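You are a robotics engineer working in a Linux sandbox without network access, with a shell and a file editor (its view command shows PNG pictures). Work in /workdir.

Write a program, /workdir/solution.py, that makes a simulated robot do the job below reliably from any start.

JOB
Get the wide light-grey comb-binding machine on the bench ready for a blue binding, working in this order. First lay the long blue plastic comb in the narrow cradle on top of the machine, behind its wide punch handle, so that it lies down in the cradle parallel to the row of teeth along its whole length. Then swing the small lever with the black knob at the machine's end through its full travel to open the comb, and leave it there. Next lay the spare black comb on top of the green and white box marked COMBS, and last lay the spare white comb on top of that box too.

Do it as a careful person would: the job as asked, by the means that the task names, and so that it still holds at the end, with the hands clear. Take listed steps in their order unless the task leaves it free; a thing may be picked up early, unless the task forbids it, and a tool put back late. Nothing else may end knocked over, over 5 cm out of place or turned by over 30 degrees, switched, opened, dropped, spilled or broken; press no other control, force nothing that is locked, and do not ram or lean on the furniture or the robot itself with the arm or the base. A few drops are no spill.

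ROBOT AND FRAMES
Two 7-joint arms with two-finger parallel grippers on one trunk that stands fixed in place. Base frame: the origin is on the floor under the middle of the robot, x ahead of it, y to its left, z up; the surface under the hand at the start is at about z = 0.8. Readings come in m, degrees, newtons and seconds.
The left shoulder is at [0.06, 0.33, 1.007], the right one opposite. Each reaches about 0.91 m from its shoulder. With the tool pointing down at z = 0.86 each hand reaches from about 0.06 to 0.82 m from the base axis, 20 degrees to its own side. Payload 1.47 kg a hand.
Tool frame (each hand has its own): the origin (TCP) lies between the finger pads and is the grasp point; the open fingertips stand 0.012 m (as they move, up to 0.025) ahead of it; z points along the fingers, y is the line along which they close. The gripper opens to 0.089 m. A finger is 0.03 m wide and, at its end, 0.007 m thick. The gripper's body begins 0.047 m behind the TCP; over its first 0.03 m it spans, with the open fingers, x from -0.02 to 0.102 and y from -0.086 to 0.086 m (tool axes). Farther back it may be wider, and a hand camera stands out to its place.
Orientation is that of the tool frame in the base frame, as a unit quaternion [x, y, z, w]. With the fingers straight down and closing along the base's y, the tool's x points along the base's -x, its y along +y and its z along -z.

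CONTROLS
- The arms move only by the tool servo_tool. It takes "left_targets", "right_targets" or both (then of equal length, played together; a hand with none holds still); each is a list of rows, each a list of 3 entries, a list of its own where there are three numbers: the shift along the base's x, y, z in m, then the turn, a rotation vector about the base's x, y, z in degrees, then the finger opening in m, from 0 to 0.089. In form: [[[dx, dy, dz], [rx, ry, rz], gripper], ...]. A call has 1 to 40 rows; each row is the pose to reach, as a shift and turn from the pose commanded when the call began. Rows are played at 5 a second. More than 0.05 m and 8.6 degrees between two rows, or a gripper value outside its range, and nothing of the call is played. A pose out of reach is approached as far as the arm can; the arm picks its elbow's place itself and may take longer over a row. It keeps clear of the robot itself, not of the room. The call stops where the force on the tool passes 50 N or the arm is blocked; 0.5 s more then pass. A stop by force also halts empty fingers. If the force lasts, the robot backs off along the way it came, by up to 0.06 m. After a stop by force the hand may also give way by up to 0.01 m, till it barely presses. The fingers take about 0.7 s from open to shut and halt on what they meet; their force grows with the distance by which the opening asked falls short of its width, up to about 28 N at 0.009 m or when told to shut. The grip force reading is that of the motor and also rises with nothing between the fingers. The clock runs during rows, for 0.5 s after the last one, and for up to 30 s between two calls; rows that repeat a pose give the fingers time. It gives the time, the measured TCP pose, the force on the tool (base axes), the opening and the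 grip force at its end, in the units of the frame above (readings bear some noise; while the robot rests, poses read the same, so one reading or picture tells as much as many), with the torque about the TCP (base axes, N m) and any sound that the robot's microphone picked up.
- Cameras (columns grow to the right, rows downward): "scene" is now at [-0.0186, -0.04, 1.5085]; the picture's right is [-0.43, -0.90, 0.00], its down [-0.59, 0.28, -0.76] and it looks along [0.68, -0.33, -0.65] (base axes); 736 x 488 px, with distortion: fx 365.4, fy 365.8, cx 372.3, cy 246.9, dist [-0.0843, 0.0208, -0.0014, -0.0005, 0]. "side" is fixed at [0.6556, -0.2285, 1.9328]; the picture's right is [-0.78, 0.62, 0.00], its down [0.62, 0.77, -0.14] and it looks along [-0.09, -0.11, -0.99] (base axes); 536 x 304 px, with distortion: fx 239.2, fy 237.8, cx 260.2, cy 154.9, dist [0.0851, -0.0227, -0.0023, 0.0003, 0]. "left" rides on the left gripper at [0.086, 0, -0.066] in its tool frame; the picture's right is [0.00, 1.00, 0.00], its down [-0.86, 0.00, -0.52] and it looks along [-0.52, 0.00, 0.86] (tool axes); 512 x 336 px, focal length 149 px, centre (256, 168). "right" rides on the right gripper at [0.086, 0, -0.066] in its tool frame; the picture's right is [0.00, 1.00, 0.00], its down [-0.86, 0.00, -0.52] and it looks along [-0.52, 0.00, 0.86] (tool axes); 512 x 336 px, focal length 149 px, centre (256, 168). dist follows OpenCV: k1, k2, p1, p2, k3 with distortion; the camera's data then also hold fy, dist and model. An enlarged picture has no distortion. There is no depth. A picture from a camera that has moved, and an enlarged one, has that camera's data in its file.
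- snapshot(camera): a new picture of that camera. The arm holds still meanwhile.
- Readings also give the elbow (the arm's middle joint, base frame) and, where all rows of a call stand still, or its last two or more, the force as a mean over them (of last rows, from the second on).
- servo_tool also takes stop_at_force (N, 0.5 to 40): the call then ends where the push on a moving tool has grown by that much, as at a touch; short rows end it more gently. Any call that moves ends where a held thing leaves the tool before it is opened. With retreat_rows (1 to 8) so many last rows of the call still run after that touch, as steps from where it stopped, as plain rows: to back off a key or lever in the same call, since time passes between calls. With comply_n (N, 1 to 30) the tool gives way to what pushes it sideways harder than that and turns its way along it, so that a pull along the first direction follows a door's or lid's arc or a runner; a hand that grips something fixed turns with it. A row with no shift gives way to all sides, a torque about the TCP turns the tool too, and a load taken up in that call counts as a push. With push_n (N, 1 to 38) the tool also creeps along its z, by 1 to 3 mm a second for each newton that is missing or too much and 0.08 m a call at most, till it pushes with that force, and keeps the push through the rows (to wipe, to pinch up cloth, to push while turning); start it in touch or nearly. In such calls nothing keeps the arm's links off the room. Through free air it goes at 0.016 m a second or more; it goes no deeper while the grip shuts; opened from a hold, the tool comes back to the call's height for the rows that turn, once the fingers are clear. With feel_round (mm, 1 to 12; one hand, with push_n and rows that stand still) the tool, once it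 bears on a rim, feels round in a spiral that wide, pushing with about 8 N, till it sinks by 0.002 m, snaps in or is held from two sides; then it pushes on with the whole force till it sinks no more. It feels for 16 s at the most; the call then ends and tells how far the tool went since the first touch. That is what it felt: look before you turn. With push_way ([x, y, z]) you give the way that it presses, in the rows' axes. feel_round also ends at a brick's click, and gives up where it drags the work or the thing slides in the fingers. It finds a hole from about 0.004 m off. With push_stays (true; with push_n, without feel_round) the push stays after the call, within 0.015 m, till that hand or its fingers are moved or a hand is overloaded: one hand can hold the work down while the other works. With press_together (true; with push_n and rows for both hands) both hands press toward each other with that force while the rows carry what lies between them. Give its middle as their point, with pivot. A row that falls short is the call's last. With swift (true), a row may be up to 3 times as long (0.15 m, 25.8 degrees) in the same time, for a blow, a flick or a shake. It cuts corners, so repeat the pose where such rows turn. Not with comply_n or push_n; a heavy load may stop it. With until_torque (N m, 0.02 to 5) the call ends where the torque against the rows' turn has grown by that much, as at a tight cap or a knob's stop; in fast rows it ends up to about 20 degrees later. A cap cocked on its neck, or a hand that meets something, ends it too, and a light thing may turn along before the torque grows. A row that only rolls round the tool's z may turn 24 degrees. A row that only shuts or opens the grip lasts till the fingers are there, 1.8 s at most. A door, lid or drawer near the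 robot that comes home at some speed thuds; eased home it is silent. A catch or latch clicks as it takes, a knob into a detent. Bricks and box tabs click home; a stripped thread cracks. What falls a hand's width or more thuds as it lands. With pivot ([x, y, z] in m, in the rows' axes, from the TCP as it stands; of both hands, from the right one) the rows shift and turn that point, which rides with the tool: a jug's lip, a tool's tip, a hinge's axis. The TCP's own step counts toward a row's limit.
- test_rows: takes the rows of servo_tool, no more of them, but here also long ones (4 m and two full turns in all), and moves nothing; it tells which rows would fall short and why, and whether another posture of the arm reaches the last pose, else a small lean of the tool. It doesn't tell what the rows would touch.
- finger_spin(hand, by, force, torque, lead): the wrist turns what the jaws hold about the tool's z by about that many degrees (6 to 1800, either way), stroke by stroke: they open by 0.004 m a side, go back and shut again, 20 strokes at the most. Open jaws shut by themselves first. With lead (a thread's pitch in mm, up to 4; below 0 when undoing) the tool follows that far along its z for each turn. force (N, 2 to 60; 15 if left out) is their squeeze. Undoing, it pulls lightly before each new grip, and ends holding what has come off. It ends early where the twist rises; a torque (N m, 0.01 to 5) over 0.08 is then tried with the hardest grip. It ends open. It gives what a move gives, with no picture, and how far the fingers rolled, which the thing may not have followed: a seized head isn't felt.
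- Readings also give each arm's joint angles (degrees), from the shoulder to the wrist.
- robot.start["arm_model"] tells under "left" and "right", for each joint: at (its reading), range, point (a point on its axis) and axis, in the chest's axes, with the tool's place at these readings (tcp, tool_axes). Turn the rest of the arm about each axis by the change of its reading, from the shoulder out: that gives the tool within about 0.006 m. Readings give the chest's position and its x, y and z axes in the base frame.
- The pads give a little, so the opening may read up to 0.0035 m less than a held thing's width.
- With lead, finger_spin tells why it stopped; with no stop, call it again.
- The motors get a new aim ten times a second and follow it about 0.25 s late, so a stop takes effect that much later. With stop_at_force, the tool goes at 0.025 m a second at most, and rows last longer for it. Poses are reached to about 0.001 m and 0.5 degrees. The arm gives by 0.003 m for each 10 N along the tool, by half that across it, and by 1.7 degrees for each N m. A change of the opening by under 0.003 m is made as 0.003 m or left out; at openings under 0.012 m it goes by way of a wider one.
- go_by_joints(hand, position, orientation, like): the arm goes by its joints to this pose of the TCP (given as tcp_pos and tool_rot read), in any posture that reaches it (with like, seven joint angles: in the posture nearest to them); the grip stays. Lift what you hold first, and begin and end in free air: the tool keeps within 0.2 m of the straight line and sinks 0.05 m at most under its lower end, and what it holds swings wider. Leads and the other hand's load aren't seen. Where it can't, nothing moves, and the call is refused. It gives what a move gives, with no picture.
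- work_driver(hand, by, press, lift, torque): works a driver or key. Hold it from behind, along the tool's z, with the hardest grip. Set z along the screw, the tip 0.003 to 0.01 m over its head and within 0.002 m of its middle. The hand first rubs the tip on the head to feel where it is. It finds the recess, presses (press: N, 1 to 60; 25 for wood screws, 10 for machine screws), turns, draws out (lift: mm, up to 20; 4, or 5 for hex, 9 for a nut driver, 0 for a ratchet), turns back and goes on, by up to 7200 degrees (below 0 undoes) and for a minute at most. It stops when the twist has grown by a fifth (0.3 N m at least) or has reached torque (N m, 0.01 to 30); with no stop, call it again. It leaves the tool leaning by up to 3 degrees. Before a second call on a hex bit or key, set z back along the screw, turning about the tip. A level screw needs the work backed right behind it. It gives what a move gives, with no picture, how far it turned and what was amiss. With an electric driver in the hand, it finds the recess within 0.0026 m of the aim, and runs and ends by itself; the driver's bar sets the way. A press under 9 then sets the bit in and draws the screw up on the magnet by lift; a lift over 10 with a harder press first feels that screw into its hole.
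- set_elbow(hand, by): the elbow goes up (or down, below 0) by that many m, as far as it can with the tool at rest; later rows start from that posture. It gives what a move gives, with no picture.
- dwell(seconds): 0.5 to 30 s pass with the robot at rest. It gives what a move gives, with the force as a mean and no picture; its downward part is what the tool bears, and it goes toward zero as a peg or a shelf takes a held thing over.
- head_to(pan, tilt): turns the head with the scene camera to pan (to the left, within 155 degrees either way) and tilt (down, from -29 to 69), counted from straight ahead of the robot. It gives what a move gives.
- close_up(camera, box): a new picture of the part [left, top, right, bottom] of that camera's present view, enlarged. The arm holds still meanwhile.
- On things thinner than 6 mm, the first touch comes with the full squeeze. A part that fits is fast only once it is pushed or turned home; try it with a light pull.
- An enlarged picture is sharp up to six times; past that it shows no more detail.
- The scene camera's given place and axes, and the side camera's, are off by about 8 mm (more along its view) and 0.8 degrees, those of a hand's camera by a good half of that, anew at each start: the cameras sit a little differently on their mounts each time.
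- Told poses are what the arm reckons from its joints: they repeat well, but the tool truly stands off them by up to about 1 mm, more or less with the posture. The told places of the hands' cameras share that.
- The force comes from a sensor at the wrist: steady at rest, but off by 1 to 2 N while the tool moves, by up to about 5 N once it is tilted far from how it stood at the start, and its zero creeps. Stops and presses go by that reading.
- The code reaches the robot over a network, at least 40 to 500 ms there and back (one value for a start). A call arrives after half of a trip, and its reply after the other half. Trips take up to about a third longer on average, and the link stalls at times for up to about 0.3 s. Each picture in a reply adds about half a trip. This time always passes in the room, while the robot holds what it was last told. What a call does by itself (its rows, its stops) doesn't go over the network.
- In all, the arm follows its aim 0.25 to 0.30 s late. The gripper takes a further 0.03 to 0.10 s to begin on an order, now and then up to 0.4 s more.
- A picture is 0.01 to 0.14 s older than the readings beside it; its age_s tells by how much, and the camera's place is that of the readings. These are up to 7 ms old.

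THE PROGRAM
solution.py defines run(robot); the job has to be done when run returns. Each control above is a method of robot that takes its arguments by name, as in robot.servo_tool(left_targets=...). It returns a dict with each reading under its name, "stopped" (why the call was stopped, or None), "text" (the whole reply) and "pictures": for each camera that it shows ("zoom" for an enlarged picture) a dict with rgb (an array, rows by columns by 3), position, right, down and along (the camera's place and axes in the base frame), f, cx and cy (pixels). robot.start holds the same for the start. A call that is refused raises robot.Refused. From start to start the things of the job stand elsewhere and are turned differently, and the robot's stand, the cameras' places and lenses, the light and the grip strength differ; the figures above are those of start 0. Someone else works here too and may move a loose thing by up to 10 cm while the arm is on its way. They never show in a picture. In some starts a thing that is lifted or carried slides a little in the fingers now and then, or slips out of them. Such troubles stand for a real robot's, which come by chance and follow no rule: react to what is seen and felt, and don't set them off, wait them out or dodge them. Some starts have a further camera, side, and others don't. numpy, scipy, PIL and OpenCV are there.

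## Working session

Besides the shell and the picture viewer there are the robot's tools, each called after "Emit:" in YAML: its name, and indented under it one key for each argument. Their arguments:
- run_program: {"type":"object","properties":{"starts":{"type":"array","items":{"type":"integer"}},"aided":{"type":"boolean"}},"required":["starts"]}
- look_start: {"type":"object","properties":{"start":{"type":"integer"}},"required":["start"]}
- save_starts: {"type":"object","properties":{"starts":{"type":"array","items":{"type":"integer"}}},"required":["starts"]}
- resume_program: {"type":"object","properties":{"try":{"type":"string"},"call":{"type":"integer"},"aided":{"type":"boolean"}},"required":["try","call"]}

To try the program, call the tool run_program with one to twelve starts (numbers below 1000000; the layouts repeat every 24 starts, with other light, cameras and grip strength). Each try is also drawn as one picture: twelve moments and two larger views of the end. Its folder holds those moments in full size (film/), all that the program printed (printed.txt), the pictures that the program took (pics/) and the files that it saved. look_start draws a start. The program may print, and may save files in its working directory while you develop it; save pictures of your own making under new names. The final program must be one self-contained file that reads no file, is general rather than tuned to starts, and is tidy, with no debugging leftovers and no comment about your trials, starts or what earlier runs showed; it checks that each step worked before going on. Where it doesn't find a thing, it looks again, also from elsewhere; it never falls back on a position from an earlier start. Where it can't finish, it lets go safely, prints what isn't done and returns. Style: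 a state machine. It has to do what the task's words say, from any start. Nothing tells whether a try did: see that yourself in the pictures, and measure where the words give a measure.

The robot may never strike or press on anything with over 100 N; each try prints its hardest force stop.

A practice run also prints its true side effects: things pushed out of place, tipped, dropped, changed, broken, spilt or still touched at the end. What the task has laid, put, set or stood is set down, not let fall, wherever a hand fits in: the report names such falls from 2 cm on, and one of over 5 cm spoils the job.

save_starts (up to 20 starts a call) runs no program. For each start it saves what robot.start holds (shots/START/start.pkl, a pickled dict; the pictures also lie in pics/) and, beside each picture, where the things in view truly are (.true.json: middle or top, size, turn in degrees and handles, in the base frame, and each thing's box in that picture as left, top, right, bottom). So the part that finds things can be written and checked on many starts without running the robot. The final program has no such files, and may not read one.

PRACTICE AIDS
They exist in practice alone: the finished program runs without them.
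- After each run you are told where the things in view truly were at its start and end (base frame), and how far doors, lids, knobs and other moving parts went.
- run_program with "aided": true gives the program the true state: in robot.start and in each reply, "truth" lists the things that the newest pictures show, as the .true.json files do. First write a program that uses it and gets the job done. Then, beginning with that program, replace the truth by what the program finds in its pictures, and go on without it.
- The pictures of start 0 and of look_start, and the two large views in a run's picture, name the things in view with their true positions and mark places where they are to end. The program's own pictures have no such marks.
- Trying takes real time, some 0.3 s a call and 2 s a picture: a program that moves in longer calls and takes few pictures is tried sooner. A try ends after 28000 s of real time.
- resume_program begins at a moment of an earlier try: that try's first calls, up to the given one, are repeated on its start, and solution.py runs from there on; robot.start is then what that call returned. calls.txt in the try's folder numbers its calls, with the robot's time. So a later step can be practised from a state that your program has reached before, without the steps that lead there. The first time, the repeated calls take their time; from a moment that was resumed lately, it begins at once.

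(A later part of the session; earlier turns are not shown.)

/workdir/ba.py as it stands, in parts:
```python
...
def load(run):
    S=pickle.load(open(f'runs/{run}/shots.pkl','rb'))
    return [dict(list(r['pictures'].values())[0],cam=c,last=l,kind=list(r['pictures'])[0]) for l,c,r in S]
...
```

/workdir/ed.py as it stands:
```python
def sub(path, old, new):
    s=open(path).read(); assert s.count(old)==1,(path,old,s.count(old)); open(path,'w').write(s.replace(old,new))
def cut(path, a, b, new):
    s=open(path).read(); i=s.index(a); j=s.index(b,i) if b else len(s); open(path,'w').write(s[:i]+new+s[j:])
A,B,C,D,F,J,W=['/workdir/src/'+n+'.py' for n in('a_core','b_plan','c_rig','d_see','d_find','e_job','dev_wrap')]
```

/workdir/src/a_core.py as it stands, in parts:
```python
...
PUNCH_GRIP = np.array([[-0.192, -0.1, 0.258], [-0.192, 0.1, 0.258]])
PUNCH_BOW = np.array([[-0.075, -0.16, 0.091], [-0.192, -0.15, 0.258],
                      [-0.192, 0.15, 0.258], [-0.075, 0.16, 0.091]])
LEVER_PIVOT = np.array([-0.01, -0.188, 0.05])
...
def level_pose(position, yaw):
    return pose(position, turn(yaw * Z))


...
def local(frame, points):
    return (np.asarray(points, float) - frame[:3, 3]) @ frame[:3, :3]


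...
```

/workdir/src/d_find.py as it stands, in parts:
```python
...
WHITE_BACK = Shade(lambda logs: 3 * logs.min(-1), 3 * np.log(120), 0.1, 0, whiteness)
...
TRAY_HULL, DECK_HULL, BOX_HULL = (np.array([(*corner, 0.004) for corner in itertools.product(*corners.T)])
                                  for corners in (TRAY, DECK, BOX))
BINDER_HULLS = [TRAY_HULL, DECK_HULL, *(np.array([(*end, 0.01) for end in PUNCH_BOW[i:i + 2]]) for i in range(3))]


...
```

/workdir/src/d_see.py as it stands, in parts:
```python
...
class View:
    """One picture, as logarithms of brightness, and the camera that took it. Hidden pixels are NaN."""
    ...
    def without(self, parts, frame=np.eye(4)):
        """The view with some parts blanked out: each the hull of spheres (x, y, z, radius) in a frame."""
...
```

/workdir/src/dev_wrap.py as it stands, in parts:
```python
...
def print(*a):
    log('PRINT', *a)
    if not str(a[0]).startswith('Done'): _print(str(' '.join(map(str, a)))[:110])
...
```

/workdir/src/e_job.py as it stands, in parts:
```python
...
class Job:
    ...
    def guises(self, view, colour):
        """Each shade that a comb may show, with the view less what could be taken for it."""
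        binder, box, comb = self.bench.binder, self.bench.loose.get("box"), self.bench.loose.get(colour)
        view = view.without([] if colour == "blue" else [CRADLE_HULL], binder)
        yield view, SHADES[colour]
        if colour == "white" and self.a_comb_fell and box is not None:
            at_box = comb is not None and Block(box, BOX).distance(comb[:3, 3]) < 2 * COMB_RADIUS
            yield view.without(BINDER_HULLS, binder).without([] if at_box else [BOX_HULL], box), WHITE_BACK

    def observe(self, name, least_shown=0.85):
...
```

Emit:
run_program:
  starts: [120,133,135,137,138,139,141,142,127,129,121,134]

```text
start 120: the program ran to its end; ended at 321 s after 176 calls; force stops 0; side effects: none; picture: runs/022_start120/film.png
truly, at the start (base frame, m): binding comb middle [0.375, -0.375, 0.806], turned 45.0 degrees; comb cradle top [0.601, -0.601, 0.875], turned -135.0 degrees; comb opening lever middle [0.461, -0.727, 0.928], turned to 0.0 degrees (shut 0.0, open 70.0); binding comb middle [0.679, -0.339, 0.806], turned -45.0 degrees; comb box middle [0.731, -0.077, 0.83], turned -144.0 degrees; binding comb middle [0.707, -0.311, 0.806], turned -45.0 degrees; comb binder lever middle [0.489, -0.488, 1.011], turned to -0.0 degrees (shut 0.0, open 55.0); comb binder middle [0.52, -0.52, 0.846], turned -135.0 degrees
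truly, at the end (base frame, m): binding comb middle [0.601, -0.602, 0.881], turned 45.0 degrees; comb cradle top [0.601, -0.601, 0.875], turned -135.0 degrees; comb opening lever middle [0.41, -0.675, 0.877], turned to 70.0 degrees (shut 0.0, open 70.0); binding comb middle [0.745, -0.097, 0.866], turned 38.0 degrees; comb box middle [0.731, -0.077, 0.83], turned -144.0 degrees; binding comb middle [0.719, -0.06, 0.866], turned -144.0 degrees
truly, parts that move: comb opening lever turns from 0 (shut) to 70 (open) degrees: 0 at the start, 0 to 70 on the way, 70 at the end; comb binder lever turns from 0 (shut) to 55 (open) degrees: -0 at the start, -0 to -0 on the way, -0 at the end; check writer lever turns from 0 (shut) to 55 (open) degrees: -0 at the start, -0 to -0 on the way, -0 at the end; time stamp print bar slides from 0 (shut) to 2 (open) mm: -0 at the start, -0 to -0 on the way, -0 at the end; bench window right crank turns from 0 (shut) to 1440 (open) degrees: 0 at the start, 0 to 0 on the way, 0 at the end; sharpener crank turns from 0 (shut) to 360 (open) degrees: 0 at the start, 0 to 0 on the way, 0 at the end
Done: laying the blue comb in the cradle
Done: swinging the lever through its travel
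Done: laying the black comb on the box
Done: laying the white comb on the box

start 133: the program ran to its end; ended at 491 s after 216 calls; force stops 0; side effects: none; picture: runs/022_start133/film.png
truly, at the start (base frame, m): binding comb middle [0.375, -0.375, 0.806], turned 45.0 degrees; comb cradle top [0.601, -0.601, 0.875], turned -135.0 degrees; comb opening lever middle [0.461, -0.727, 0.928], turned to 0.0 degrees (shut 0.0, open 70.0); binding comb middle [0.679, -0.339, 0.806], turned -45.0 degrees; comb box middle [0.756, -0.068, 0.83], turned -114.0 degrees; binding comb middle [0.707, -0.311, 0.806], turned -45.0 degrees; comb binder lever middle [0.489, -0.488, 1.011], turned to -0.0 degrees (shut 0.0, open 55.0); comb binder middle [0.52, -0.52, 0.846], turned -135.0 degrees
truly, at the end (base frame, m): binding comb middle [0.6, -0.602, 0.881], turned 45.0 degrees; comb cradle top [0.601, -0.601, 0.875], turned -135.0 degrees; comb opening lever middle [0.41, -0.675, 0.877], turned to 70.0 degrees (shut 0.0, open 70.0); binding comb middle [0.773, -0.08, 0.866], turned 66.0 degrees; comb box middle [0.756, -0.068, 0.83], turned -114.0 degrees; binding comb middle [0.735, -0.059, 0.866], turned 66.0 degrees
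truly, parts that move: comb opening lever turns from 0 (shut) to 70 (open) degrees: 0 at the start, 0 to 70 on the way, 70 at the end; comb binder lever turns from 0 (shut) to 55 (open) degrees: -0 at the start, -0 to -0 on the way, -0 at the end; time stamp print bar slides from 0 (shut) to 2 (open) mm: -0 at the start, -0 to -0 on the way, -0 at the end; check writer lever turns from 0 (shut) to 55 (open) degrees: -0 at the start, -0 to -0 on the way, -0 at the end; bench window right crank turns from 0 (shut) to 1440 (open) degrees: 0 at the start, 0 to 0 on the way, 0 at the end; sharpener crank turns from 0 (shut) to 360 (open) degrees: 0 at the start, 0 to 0 on the way, 0 at the end
take: the black comb is not where it was
Done: laying the blue comb in the cradle
Done: swinging the lever through its travel
Done: laying the black comb on the box
Done: laying the white comb on the box

start 135: the program ran to its end; ended at 533 s after 241 calls; force stops 0; side effects: none; picture: runs/022_start135/film.png
truly, at the start (base frame, m): binding comb middle [0.3, -0.53, 0.806], turned 0.0 degrees; comb cradle top [0.3, -0.85, 0.875], turned 180.0 degrees; comb opening lever middle [0.112, -0.84, 0.928], turned to 0.0 degrees (shut 0.0, open 70.0); binding comb middle [0.54, -0.72, 0.806], turned -90.0 degrees; comb box middle [0.672, -0.691, 0.83], turned 90.0 degrees; binding comb middle [0.58, -0.72, 0.806], turned -90.0 degrees; comb binder lever middle [0.3, -0.691, 1.011], turned to -0.0 degrees (shut 0.0, open 55.0); ink pad middle [-0.02, -0.786, 0.808], turned 180.0 degrees; time stamp print bar middle [-0.07, -1.036, 0.952], slid to -0.0 (shut 0.0, open 0.002)
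truly, at the end (base frame, m): binding comb middle [0.301, -0.851, 0.881], turned 1.0 degrees; comb cradle top [0.3, -0.85, 0.875], turned 180.0 degrees; comb opening lever middle [0.112, -0.767, 0.877], turned to 70.0 degrees (shut 0.0, open 70.0); binding comb middle [0.651, -0.692, 0.866], turned -90.0 degrees; comb box middle [0.672, -0.691, 0.83], turned 90.0 degrees; binding comb middle [0.692, -0.689, 0.866], turned -90.0 degrees
truly, parts that move: comb opening lever turns from 0 (shut) to 70 (open) degrees: 0 at the start, 0 to 70 on the way, 70 at the end; comb binder lever turns from 0 (shut) to 55 (open) degrees: -0 at the start, -0 to -0 on the way, -0 at the end; time stamp print bar slides from 0 (shut) to 2 (open) mm: -0 at the start, -0 to -0 on the way, -0 at the end; check writer lever turns from 0 (shut) to 55 (open) degrees: -0 at the start, -0 to -0 on the way, -0 at the end; bench window right crank turns from 0 (shut) to 1440 (open) degrees: 0 at the start, 0 to 0 on the way, 0 at the end; sharpener crank turns from 0 (shut) to 360 (open) degrees: 0 at the start, 0 to 0 on the way, 0 at the end
take: the fingers did not come down beside the comb
Done: laying the blue comb in the cradle
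Done: swinging the lever through its travel
Done: laying the black comb on the box
Done: laying the white comb on the box

start 137: the program ran to its end; ended at 347 s after 155 calls; force stops 0; side effects: none; picture: runs/022_start137/film.png
truly, at the start (base frame, m): binding comb middle [0.28, 0.05, 0.806], turned 90.0 degrees; comb cradle top [0.6, 0.05, 0.875], turned -90.0 degrees; comb opening lever middle [0.59, -0.138, 0.928], turned to 0.0 degrees (shut 0.0, open 70.0); binding comb middle [0.47, 0.29, 0.806], turned 0.0 degrees; comb box middle [0.442, 0.414, 0.83], turned 2.0 degrees; binding comb middle [0.47, 0.33, 0.806], turned 0.0 degrees; comb binder lever middle [0.441, 0.05, 1.011], turned to -0.0 degrees (shut 0.0, open 55.0); comb binder middle [0.485, 0.05, 0.846], turned -90.0 degrees
truly, at the end (base frame, m): binding comb middle [0.6, 0.052, 0.881], turned 90.0 degrees; comb cradle top [0.6, 0.05, 0.875], turned -90.0 degrees; comb opening lever middle [0.517, -0.138, 0.877], turned to 70.0 degrees (shut 0.0, open 70.0); binding comb middle [0.394, 0.257, 0.806], turned 0.0 degrees; comb box middle [0.442, 0.414, 0.83], turned 2.0 degrees; binding comb middle [0.47, 0.33, 0.806], turned 0.0 degrees
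truly, parts that move: comb opening lever turns from 0 (shut) to 70 (open) degrees: 0 at the start, 0 to 70 on the way, 70 at the end; comb binder lever turns from 0 (shut) to 55 (open) degrees: -0 at the start, -0 to -0 on the way, -0 at the end; time stamp print bar slides from 0 (shut) to 2 (open) mm: -0 at the start, -0 to -0 on the way, -0 at the end; sharpener crank turns from 0 (shut) to 360 (open) degrees: 0 at the start, 0 to 0 on the way, 0 at the end; check writer lever turns from 0 (shut) to 55 (open) degrees: -0 at the start, -0 to -0 on the way, -0 at the end; bench window right lock lever turns from 0 (shut) to 140 (open) degrees: -0 at the start, -0 to -0 on the way, -0 at the end
take: the black comb is not where it was
Done: laying the blue comb in the cradle
Done: swinging the lever through its travel
Not done: laying the black comb on the box
Not done: laying the white comb on the box

start 138: the program ran to its end; ended at 312 s after 174 calls; force stops 0; side effects: none; picture: runs/022_start138/film.png
truly, at the start (base frame, m): binding comb middle [0.25, -0.58, 0.806], turned 0.0 degrees; comb cradle top [0.25, -0.9, 0.875], turned 180.0 degrees; comb opening lever middle [0.062, -0.89, 0.928], turned to 0.0 degrees (shut 0.0, open 70.0); binding comb middle [0.49, -0.77, 0.806], turned -90.0 degrees; comb box middle [0.713, -0.629, 0.83], turned -153.0 degrees; binding comb middle [0.53, -0.77, 0.806], turned -90.0 degrees; comb binder lever middle [0.25, -0.741, 1.011], turned to -0.0 degrees (shut 0.0, open 55.0)
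truly, at the end (base frame, m): binding comb middle [0.249, -0.9, 0.881], turned 0.0 degrees; comb cradle top [0.25, -0.9, 0.875], turned 180.0 degrees; comb opening lever middle [0.062, -0.817, 0.877], turned to 70.0 degrees (shut 0.0, open 70.0); binding comb middle [0.721, -0.647, 0.866], turned 28.0 degrees; comb box middle [0.713, -0.629, 0.83], turned -153.0 degrees; binding comb middle [0.7, -0.611, 0.866], turned -152.0 degrees
truly, parts that move: comb opening lever turns from 0 (shut) to 70 (open) degrees: 0 at the start, 0 to 70 on the way, 70 at the end; comb binder lever turns from 0 (shut) to 55 (open) degrees: -0 at the start, -0 to -0 on the way, -0 at the end; time stamp print bar slides from 0 (shut) to 2 (open) mm: -0 at the start, -0 to -0 on the way, -0 at the end; check writer lever turns from 0 (shut) to 55 (open) degrees: -0 at the start, -0 to -0 on the way, -0 at the end; bench window right crank turns from 0 (shut) to 1440 (open) degrees: 0 at the start, 0 to 0 on the way, 0 at the end; sharpener crank turns from 0 (shut) to 360 (open) degrees: 0 at the start, 0 to 0 on the way, 0 at the end
Done: laying the blue comb in the cradle
Done: swinging the lever through its travel
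Done: laying the black comb on the box
Done: laying the white comb on the box

start 139: the program ran to its end; ended at 360 s after 194 calls; force stops 0; side effects: none; picture: runs/022_start139/film.png
truly, at the start (base frame, m): binding comb middle [0.28, -0.05, 0.806], turned 90.0 degrees; comb cradle top [0.6, -0.05, 0.875], turned -90.0 degrees; comb opening lever middle [0.59, -0.238, 0.928], turned to 0.0 degrees (shut 0.0, open 70.0); binding comb middle [0.47, 0.19, 0.806], turned 0.0 degrees; comb box middle [0.33, 0.507, 0.83], turned -94.0 degrees; binding comb middle [0.47, 0.23, 0.806], turned 0.0 degrees; comb binder lever middle [0.441, -0.05, 1.011], turned to -0.0 degrees (shut 0.0, open 55.0); comb binder middle [0.485, -0.05, 0.846], turned -90.0 degrees
truly, at the end (base frame, m): binding comb middle [0.6, -0.047, 0.881], turned -90.0 degrees; comb cradle top [0.6, -0.05, 0.875], turned -90.0 degrees; comb opening lever middle [0.517, -0.238, 0.877], turned to 70.0 degrees (shut 0.0, open 70.0); binding comb middle [0.353, 0.504, 0.866], turned 86.0 degrees; comb box middle [0.33, 0.507, 0.83], turned -94.0 degrees; binding comb middle [0.307, 0.509, 0.866], turned -94.0 degrees
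truly, parts that move: comb opening lever turns from 0 (shut) to 70 (open) degrees: 0 at the start, 0 to 70 on the way, 70 at the end; comb binder lever turns from 0 (shut) to 55 (open) degrees: -0 at the start, -0 to -0 on the way, -0 at the end; check writer lever turns from 0 (shut) to 55 (open) degrees: -0 at the start, -0 to -0 on the way, -0 at the end; sharpener crank turns from 0 (shut) to 360 (open) degrees: 0 at the start, 0 to 0 on the way, 0 at the end; time stamp print bar slides from 0 (shut) to 2 (open) mm: -0 at the start, -0 to -0 on the way, -0 at the end; bench window left lock lever turns from 0 (shut) to 140 (open) degrees: -0 at the start, -0 to -0 on the way, -0 at the end; bench window right lock lever turns from 0 (shut) to 140 (open) degrees: -0 at the start, -0 to -0 on the way, -0 at the end; seal embosser lever turns from 0 (shut) to 55 (open) degrees: -0 at the start, -0 to -0 on the way, -0 at the end
Done: laying the blue comb in the cradle
Done: swinging the lever through its travel
Done: laying the black comb on the box
Done: laying the white comb on the box

start 141: the program ran to its end; ended at 383 s after 207 calls; force stops 0; side effects: none; picture: runs/022_start141/film.png
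truly, at the start (base frame, m): binding comb middle [0.28, 0.05, 0.806], turned 90.0 degrees; comb cradle top [0.6, 0.05, 0.875], turned -90.0 degrees; comb opening lever middle [0.59, -0.138, 0.928], turned to 0.0 degrees (shut 0.0, open 70.0); binding comb middle [0.47, 0.29, 0.806], turned 0.0 degrees; comb box middle [0.326, 0.532, 0.83], turned -127.0 degrees; binding comb middle [0.47, 0.33, 0.806], turned 0.0 degrees; comb binder lever middle [0.441, 0.05, 1.011], turned to -0.0 degrees (shut 0.0, open 55.0); comb binder middle [0.485, 0.05, 0.846], turned -90.0 degrees
truly, at the end (base frame, m): binding comb middle [0.599, 0.05, 0.881], turned 90.0 degrees; comb cradle top [0.6, 0.05, 0.875], turned -90.0 degrees; comb opening lever middle [0.517, -0.138, 0.877], turned to 70.0 degrees (shut 0.0, open 70.0); binding comb middle [0.34, 0.519, 0.866], turned 53.0 degrees; comb box middle [0.326, 0.532, 0.83], turned -127.0 degrees; binding comb middle [0.308, 0.546, 0.866], turned 53.0 degrees
truly, parts that move: comb opening lever turns from 0 (shut) to 70 (open) degrees: 0 at the start, 0 to 70 on the way, 70 at the end; comb binder lever turns from 0 (shut) to 55 (open) degrees: -0 at the start, -0 to -0 on the way, -0 at the end; time stamp print bar slides from 0 (shut) to 2 (open) mm: -0 at the start, -0 to -0 on the way, -0 at the end; sharpener crank turns from 0 (shut) to 360 (open) degrees: 0 at the start, 0 to 0 on the way, 0 at the end; check writer lever turns from 0 (shut) to 55 (open) degrees: -0 at the start, -0 to -0 on the way, -0 at the end; bench window right lock lever turns from 0 (shut) to 140 (open) degrees: -0 at the start, -0 to -0 on the way, -0 at the end; bench window right crank turns from 0 (shut) to 1440 (open) degrees: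 0 at the start, 0 to 0 on the way, 0 at the end
take: the white comb is not where it was
Done: laying the blue comb in the cradle
Done: swinging the lever through its travel
Done: laying the black comb on the box
Done: laying the white comb on the box

start 142: the program ran to its end; ended at 399 s after 194 calls; force stops 0; side effects: none; picture: runs/022_start142/film.png
truly, at the start (base frame, m): binding comb middle [0.28, -0.05, 0.806], turned 90.0 degrees; comb cradle top [0.6, -0.05, 0.875], turned -90.0 degrees; comb opening lever middle [0.59, -0.238, 0.928], turned to 0.0 degrees (shut 0.0, open 70.0); binding comb middle [0.47, 0.19, 0.806], turned 0.0 degrees; comb box middle [0.448, 0.339, 0.83], turned -174.0 degrees; binding comb middle [0.47, 0.23, 0.806], turned 0.0 degrees; comb binder lever middle [0.441, -0.05, 1.011], turned to -0.0 degrees (shut 0.0, open 55.0); comb binder middle [0.485, -0.05, 0.846], turned -90.0 degrees; ink pad middle [0.536, -0.37, 0.808], turned -90.0 degrees
truly, at the end (base frame, m): binding comb middle [0.6, -0.049, 0.881], turned -90.0 degrees; comb cradle top [0.6, -0.05, 0.875], turned -90.0 degrees; comb opening lever middle [0.517, -0.238, 0.877], turned to 70.0 degrees (shut 0.0, open 70.0); binding comb middle [0.451, 0.319, 0.866], turned 5.0 degrees; comb box middle [0.448, 0.339, 0.83], turned -174.0 degrees; binding comb middle [0.449, 0.36, 0.866], turned 5.0 degrees
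truly, parts that move: comb opening lever turns from 0 (shut) to 70 (open) degrees: 0 at the start, 0 to 70 on the way, 70 at the end; comb binder lever turns from 0 (shut) to 55 (open) degrees: -0 at the start, -0 to -0 on the way, -0 at the end; sharpener crank turns from 0 (shut) to 360 (open) degrees: 0 at the start, 0 to 0 on the way, 0 at the end; time stamp print bar slides from 0 (shut) to 2 (open) mm: -0 at the start, -0 to -0 on the way, -0 at the end; check writer lever turns from 0 (shut) to 55 (open) degrees: -0 at the start, -0 to -0 on the way, -0 at the end; seal embosser lever turns from 0 (shut) to 55 (open) degrees: -0 at the start, -0 to -0 on the way, -0 at the end; heavy stapler lever turns from 0 (shut) to 55 (open) degrees: -0 at the start, -0 to -0 on the way, -0 at the end; bench window right crank turns from 0 (shut) to 1440 (open) degrees: 0 at the start, 0 to 0 on the way, 0 at the end
Done: laying the blue comb in the cradle
Done: swinging the lever through its travel
Done: laying the black comb on the box
Done: laying the white comb on the box

start 127: the program ran to its end; ended at 362 s after 179 calls; force stops 0; side effects: none; picture: runs/022_start127/film.png
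truly, at the start (base frame, m): binding comb middle [0.33, 0.4, 0.806], turned 90.0 degrees; comb cradle top [0.65, 0.4, 0.875], turned -90.0 degrees; comb opening lever middle [0.64, 0.212, 0.928], turned to 0.0 degrees (shut 0.0, open 70.0); binding comb middle [0.52, 0.64, 0.806], turned 0.0 degrees; comb box middle [0.465, 0.793, 0.83], turned 3.0 degrees; binding comb middle [0.52, 0.68, 0.806], turned 0.0 degrees; comb binder lever middle [0.491, 0.4, 1.011], turned to -0.0 degrees (shut 0.0, open 55.0); rubber stamp middle [0.576, -0.05, 0.839], turned -90.0 degrees; ink pad middle [0.586, 0.08, 0.808], turned -90.0 degrees
truly, at the end (base frame, m): binding comb middle [0.651, 0.399, 0.881], turned 90.0 degrees; comb cradle top [0.65, 0.4, 0.875], turned -90.0 degrees; comb opening lever middle [0.567, 0.212, 0.877], turned to 70.0 degrees (shut 0.0, open 70.0); binding comb middle [0.467, 0.816, 0.866], turned 3.0 degrees; comb box middle [0.465, 0.793, 0.83], turned 3.0 degrees; binding comb middle [0.467, 0.775, 0.866], turned 3.0 degrees
truly, parts that move: comb opening lever turns from 0 (shut) to 70 (open) degrees: 0 at the start, 0 to 70 on the way, 70 at the end; comb binder lever turns from 0 (shut) to 55 (open) degrees: -0 at the start, -0 to -0 on the way, -0 at the end; sharpener crank turns from 0 (shut) to 360 (open) degrees: 0 at the start, 0 to 0 on the way, 0 at the end; check writer lever turns from 0 (shut) to 55 (open) degrees: -0 at the start, -0 to -0 on the way, -0 at the end; time stamp print bar slides from 0 (shut) to 2 (open) mm: -0 at the start, -0 to -0 on the way, -0 at the end; bench window right crank turns from 0 (shut) to 1440 (open) degrees: 0 at the start, 0 to 0 on the way, 0 at the end
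Done: laying the blue comb in the cradle
Done: swinging the lever through its travel
Done: laying the black comb on the box
Done: laying the white comb on the box

start 129: the program ran to its end; ended at 520 s after 252 calls; force stops 0; side effects: none; picture: runs/022_start129/film.png
truly, at the start (base frame, m): binding comb middle [0.33, 0.2, 0.806], turned 90.0 degrees; comb cradle top [0.65, 0.2, 0.875], turned -90.0 degrees; comb opening lever middle [0.64, 0.012, 0.928], turned to 0.0 degrees (shut 0.0, open 70.0); binding comb middle [0.52, 0.44, 0.806], turned 0.0 degrees; comb box middle [0.496, 0.563, 0.83], turned 1.0 degrees; binding comb middle [0.52, 0.48, 0.806], turned 0.0 degrees; comb binder lever middle [0.491, 0.2, 1.011], turned to -0.0 degrees (shut 0.0, open 55.0); ink pad middle [0.586, -0.12, 0.808], turned -90.0 degrees
truly, at the end (base frame, m): binding comb middle [0.65, 0.198, 0.881], turned 90.0 degrees; comb cradle top [0.65, 0.2, 0.875], turned -90.0 degrees; comb opening lever middle [0.567, 0.012, 0.877], turned to 70.0 degrees (shut 0.0, open 70.0); binding comb middle [0.498, 0.585, 0.866], turned 1.0 degrees; comb box middle [0.496, 0.563, 0.83], turned 1.0 degrees; binding comb middle [0.501, 0.543, 0.866], turned 1.0 degrees
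truly, parts that move: comb opening lever turns from 0 (shut) to 70 (open) degrees: 0 at the start, 0 to 70 on the way, 70 at the end; comb binder lever turns from 0 (shut) to 55 (open) degrees: -0 at the start, -0 to -0 on the way, -0 at the end; sharpener crank turns from 0 (shut) to 360 (open) degrees: 0 at the start, 0 to 0 on the way, 0 at the end; check writer lever turns from 0 (shut) to 55 (open) degrees: -0 at the start, -0 to -0 on the way, -0 at the end; time stamp print bar slides from 0 (shut) to 2 (open) mm: -0 at the start, -0 to -0 on the way, -0 at the end; bench window right crank turns from 0 (shut) to 1440 (open) degrees: 0 at the start, 0 to 0 on the way, 0 at the end; seal embosser lever turns from 0 (shut) to 55 (open) degrees: -0 at the start, -0 to -0 on the way, -0 at the end
carry: the left arm was stopped on its way: stopped (left hand): the held thing left the tool; the commanded pose is now the measured one
Done: laying the blue comb in the cradle
Done: swinging the lever through its travel
Done: laying the black comb on the box
Done: laying the white comb on the box

start 121: the program ran to its end; ended at 365 s after 198 calls; force stops 0; side effects: none; picture: runs/022_start121/film.png
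truly, at the start (base frame, m): binding comb middle [0.28, -0.05, 0.806], turned 90.0 degrees; comb cradle top [0.6, -0.05, 0.875], turned -90.0 degrees; comb opening lever middle [0.59, -0.238, 0.928], turned to 0.0 degrees (shut 0.0, open 70.0); binding comb middle [0.47, 0.19, 0.806], turned 0.0 degrees; comb box middle [0.32, 0.451, 0.83], turned -49.0 degrees; binding comb middle [0.47, 0.23, 0.806], turned 0.0 degrees; comb binder lever middle [0.441, -0.05, 1.011], turned to -0.0 degrees (shut 0.0, open 55.0); comb binder middle [0.485, -0.05, 0.846], turned -90.0 degrees
truly, at the end (base frame, m): binding comb middle [0.6, -0.048, 0.881], turned -90.0 degrees; comb cradle top [0.6, -0.05, 0.875], turned -90.0 degrees; comb opening lever middle [0.517, -0.238, 0.877], turned to 70.0 degrees (shut 0.0, open 70.0); binding comb middle [0.335, 0.464, 0.866], turned -48.0 degrees; comb box middle [0.32, 0.451, 0.83], turned -49.0 degrees; binding comb middle [0.305, 0.435, 0.866], turned -48.0 degrees
truly, parts that move: comb opening lever turns from 0 (shut) to 70 (open) degrees: 0 at the start, 0 to 70 on the way, 70 at the end; comb binder lever turns from 0 (shut) to 55 (open) degrees: -0 at the start, -0 to -0 on the way, -0 at the end; sharpener crank turns from 0 (shut) to 360 (open) degrees: 0 at the start, 0 to 0 on the way, 0 at the end; check writer lever turns from 0 (shut) to 55 (open) degrees: -0 at the start, -0 to -0 on the way, -0 at the end; time stamp print bar slides from 0 (shut) to 2 (open) mm: -0 at the start, -0 to -0 on the way, -0 at the end; bench window left lock lever turns from 0 (shut) to 140 (open) degrees: -0 at the start, -0 to -0 on the way, -0 at the end; bench window right lock lever turns from 0 (shut) to 140 (open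) degrees: -0 at the start, -0 to -0 on the way, -0 at the end; seal embosser lever turns from 0 (shut) to 55 (open) degrees: -0 at the start, -0 to -0 on the way, -0 at the end
Done: laying the blue comb in the cradle
Done: swinging the lever through its travel
Done: laying the black comb on the box
Done: laying the white comb on the box

start 134: the program ran to its end; ended at 343 s after 189 calls; force stops 0; side effects: none; picture: runs/022_start134/film.png
truly, at the start (base frame, m): binding comb middle [0.33, 0.4, 0.806], turned 90.0 degrees; comb cradle top [0.65, 0.4, 0.875], turned -90.0 degrees; comb opening lever middle [0.64, 0.212, 0.928], turned to 0.0 degrees (shut 0.0, open 70.0); binding comb middle [0.52, 0.64, 0.806], turned 0.0 degrees; comb box middle [0.379, 0.938, 0.83], turned 62.0 degrees; binding comb middle [0.52, 0.68, 0.806], turned 0.0 degrees; comb binder lever middle [0.491, 0.4, 1.011], turned to -0.0 degrees (shut 0.0, open 55.0)
truly, at the end (base frame, m): binding comb middle [0.65, 0.402, 0.881], turned 90.0 degrees; comb cradle top [0.65, 0.4, 0.875], turned -90.0 degrees; comb opening lever middle [0.567, 0.212, 0.877], turned to 70.0 degrees (shut 0.0, open 70.0); binding comb middle [0.359, 0.948, 0.866], turned 62.0 degrees; comb box middle [0.379, 0.938, 0.83], turned 62.0 degrees; binding comb middle [0.397, 0.931, 0.866], turned 62.0 degrees
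truly, parts that move: comb opening lever turns from 0 (shut) to 70 (open) degrees: 0 at the start, 0 to 70 on the way, 70 at the end; comb binder lever turns from 0 (shut) to 55 (open) degrees: -0 at the start, -0 to -0 on the way, -0 at the end; sharpener crank turns from 0 (shut) to 360 (open) degrees: 0 at the start, 0 to 0 on the way, 0 at the end; time stamp print bar slides from 0 (shut) to 2 (open) mm: -0 at the start, -0 to -0 on the way, -0 at the end; check writer lever turns from 0 (shut) to 55 (open) degrees: -0 at the start, -0 to -0 on the way, -0 at the end; bench window right crank turns from 0 (shut) to 1440 (open) degrees: 0 at the start, 0 to 0 on the way, 0 at the end
Done: laying the blue comb in the cradle
Done: swinging the lever through its travel
Done: laying the black comb on the box
Done: laying the white comb on the box
```

```bash
cd /workdir; ls runs/022_start137/pics | tail -22 | tr '\n' ' '; tail -52 runs/022_start137/calls.txt | cut -c1-150
```

```text
149_zoom.json 149_zoom.png 153_zoom.json 153_zoom.png 156_zoom.json 156_zoom.png 160_zoom.json 160_zoom.png 163_zoom.json 163_zoom.png 167_zoom.json 167_zoom.png 170_zoom.json 170_zoom.png 174_zoom.json 174_zoom.png 177_zoom.json 177_zoom.png 181_zoom.json 181_zoom.png 184_zoom.json 184_zoom.png 104 219.4 s servo_tool
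105 220.7 s dwell
106 221.7 s servo_tool
107 222.9 s dwell
108 223.1 s close_up
109 224.5 s dwell
110 226.1 s servo_tool
111 229.7 s servo_tool
112 234.2 s go_by_joints
113 235.4 s dwell
114 237.4 s servo_tool
115 238.6 s dwell
116 238.8 s close_up
117 245.0 s go_by_joints
118 246.2 s dwell
119 246.4 s close_up
120 253.8 s go_by_joints
121 255.0 s dwell
122 255.2 s close_up
123 262.9 s go_by_joints
124 264.3 s dwell
125 264.5 s close_up
126 271.3 s go_by_joints
127 272.5 s dwell
128 272.8 s close_up
129 280.6 s go_by_joints
130 281.8 s dwell
131 282.0 s close_up
132 288.3 s go_by_joints
133 289.6 s dwell
134 289.8 s close_up
135 297.1 s go_by_joints
136 298.3 s dwell
137 298.5 s close_up
138 304.5 s go_by_joints
139 305.7 s dwell
140 305.9 s close_up
141 312.8 s go_by_joints
142 314.0 s dwell
143 314.3 s close_up
144 321.0 s go_by_joints
145 322.2 s dwell
146 322.4 s close_up
147 329.8 s go_by_joints
148 331.0 s dwell
149 331.2 s close_up
150 337.3 s go_by_joints
151 338.5 s dwell
152 338.7 s close_up
153 343.7 s go_by_joints
154 346.1 s go_by_joints
155 347.3 s dwell
```

```bash
cd /workdir; ls runs/022_start137/pics | grep png | tail -18 | tr '\n' ' '; cat > sp.py <<'EOF'
import sys,cv2,numpy as np
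run=sys.argv[1];ims=[]
for a in sys.argv[2:]:
    import glob
    p=glob.glob(f'runs/{run}/pics/{a}_*.png')[0]
    im=cv2.resize(cv2.imread(p),(736,483),interpolation=cv2.INTER_CUBIC);cv2.putText(im,a,(5,15),0,0.5,(0,0,255),1);ims.append(im)
while len(ims)%2 and len(ims)>1: ims.append(ims[0]*0)
cv2.imwrite('v/sv.png',np.vstack([np.hstack(ims[i:i+2]) for i in range(0,len(ims),2)]))
EOF
set -- $(ls runs/022_start137/pics | grep png | tail -13 | head -4 | cut -d_ -f1); python3 sp.py 022_start137 $@
```

```text
115_zoom.png 116_zoom.png 117_zoom.png 122_zoom.png 133_zoom.png 142_zoom.png 146_zoom.png 149_zoom.png 153_zoom.png 156_zoom.png 160_zoom.png 163_zoom.png 167_zoom.png 170_zoom.png 174_zoom.png 177_zoom.png 181_zoom.png 184_zoom.png 
```

View /workdir/v/sv.png

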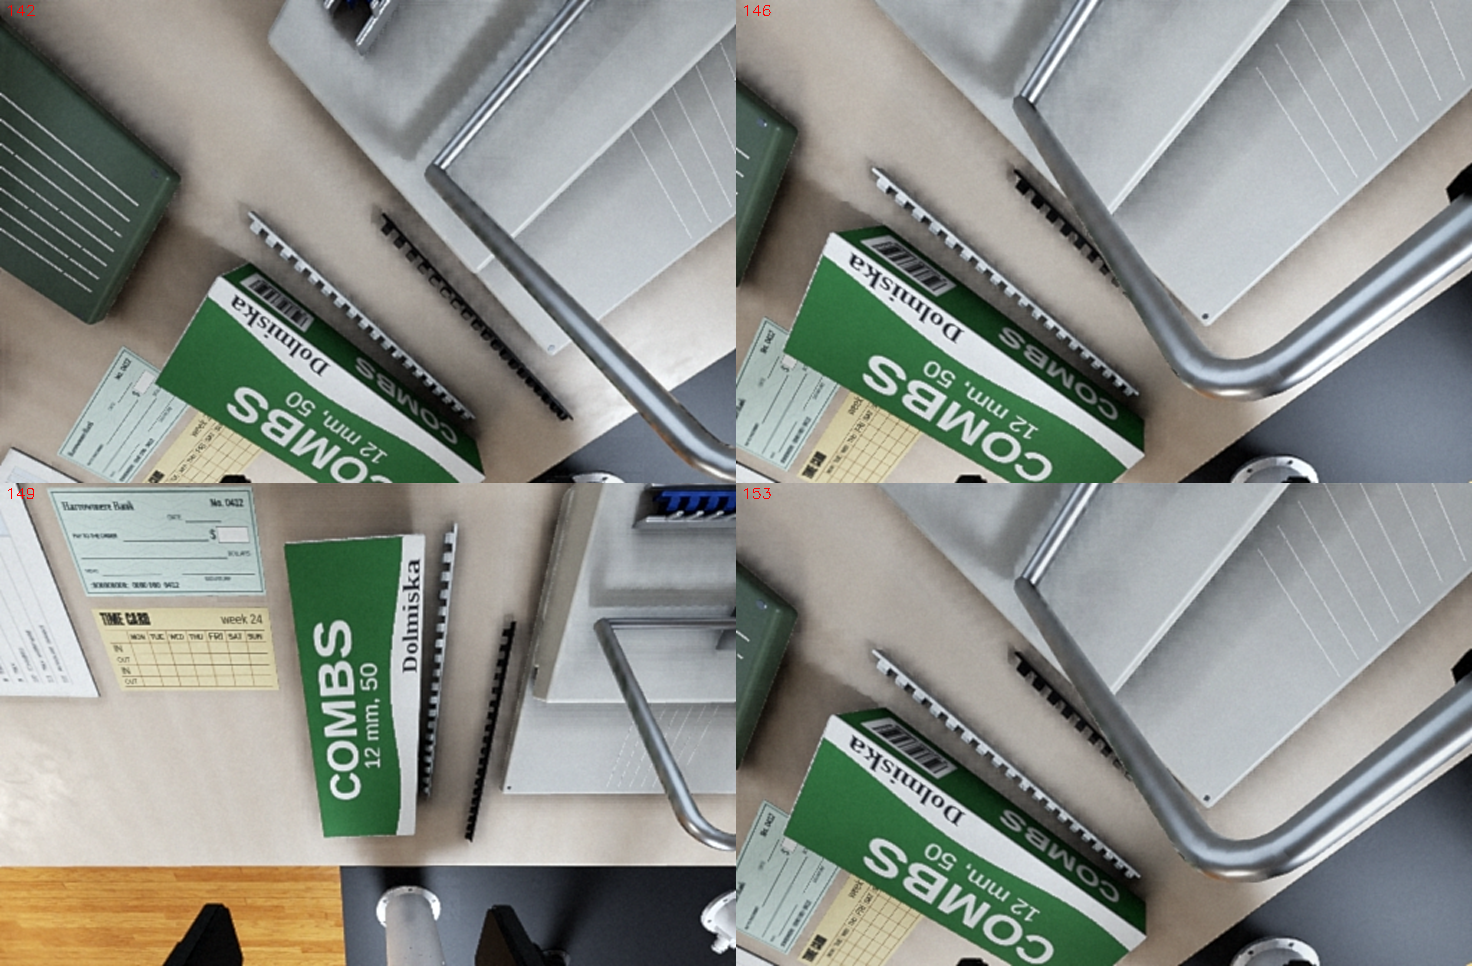

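```bash
cd /workdir; cat > t_bow.py <<'EOF'
from rp import *
import json
B=level_pose([0.6,0.05,0.8],0);ims=[]
for n in ('142','146'):
    J=json.load(open(f'runs/022_start137/pics/{n}_zoom.json'));J['rgb']=cv2.imread(f'runs/022_start137/pics/{n}_zoom.png')[...,::-1]
    v=View(J);print(local(B,v.camera[:3,3]))
    w=v.without([np.array([(*e,0.002) for e in PUNCH_BOW[i:i+2]]) for i in range(3)],B)
    ims.append(cv2.resize(np.nan_to_num(np.exp(w.logs)-15,nan=0).clip(0,255).astype(np.uint8)[...,::-1],None,fx=1.4,fy=1.4))
cv2.imwrite('v/sv.png',np.hstack(ims))
EOF
python3 t_bow.py
```

```text
[-0.07  0.18  0.33]
[-0.14  0.14  0.33]
```

View /workdir/v/sv.png

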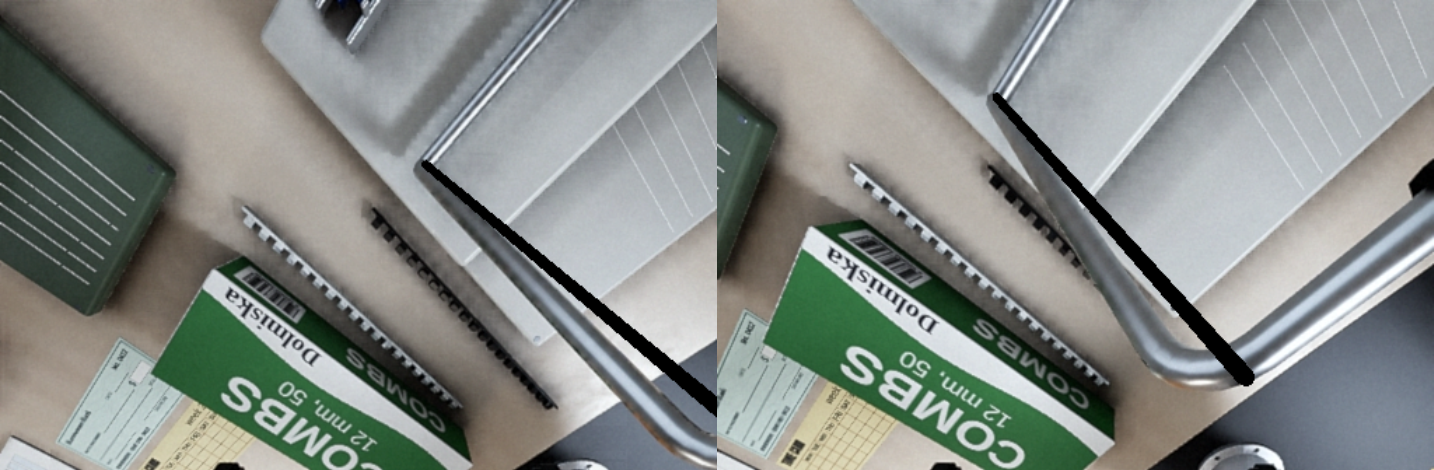

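```bash
cd /workdir; cat > /tmp/e8.py <<'EOF'
from ed import *
sub(A, '''[-0.192, -0.15, 0.258],
                      [-0.192, 0.15, 0.258],''', '''[-0.192, -0.16, 0.258],
                      [-0.192, 0.16, 0.258],''')
sub(F, '''BINDER_HULLS = [TRAY_HULL, DECK_HULL, *(np.array([(*end, 0.01) for end in PUNCH_BOW[i:i + 2]]) for i in range(3))]
''', '''BOW_HULLS = [np.linspace((*first, 0.01), (*last, 0.01), 12) for first, last in zip(PUNCH_BOW, PUNCH_BOW[1:])]
''')
sub(J, '''            yield view.without(BINDER_HULLS, binder).without([] if at_box else [BOX_HULL], box), WHITE_BACK
''', '''            view = view.without([TRAY_HULL, DECK_HULL, *BOW_HULLS], binder)
            yield view.without([] if at_box else [BOX_HULL], box), WHITE_BACK
''')
EOF
PYTHONPATH=. python3 /tmp/e8.py; sed -i 's/w=v.without(.*,B)/w=v.without([h*[1,1,1,0.12] for h in BOW_HULLS],B)/' t_bow.py; python3 t_bow.py; grep -n PUNCH_BOW src/*.py | cut -c1-150
```

```text
[-0.07  0.18  0.33]
[-0.14  0.14  0.33]
src/a_core.py:36:PUNCH_BOW = np.array([[-0.075, -0.16, 0.091], [-0.192, -0.16, 0.258],
src/b_plan.py:156:                                Rod(place(binder, PUNCH_BOW[[0, 3]]), 0.005),
src/b_plan.py:158:            things["binder"] += [Rod(place(binder, PUNCH_BOW[i:i + 2]), 0.006) for i in range(3)]
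src/d_find.py:359:BOW_HULLS = [np.linspace((*first, 0.01), (*last, 0.01), 12) for first, last in zip(PUNCH_BOW, PUNCH_BOW[1:])]
src/e_job.py:213:        corners = np.vstack([corners, place(bench.binder, PUNCH_BOW[1:3] + 0.01 * Z)])
```

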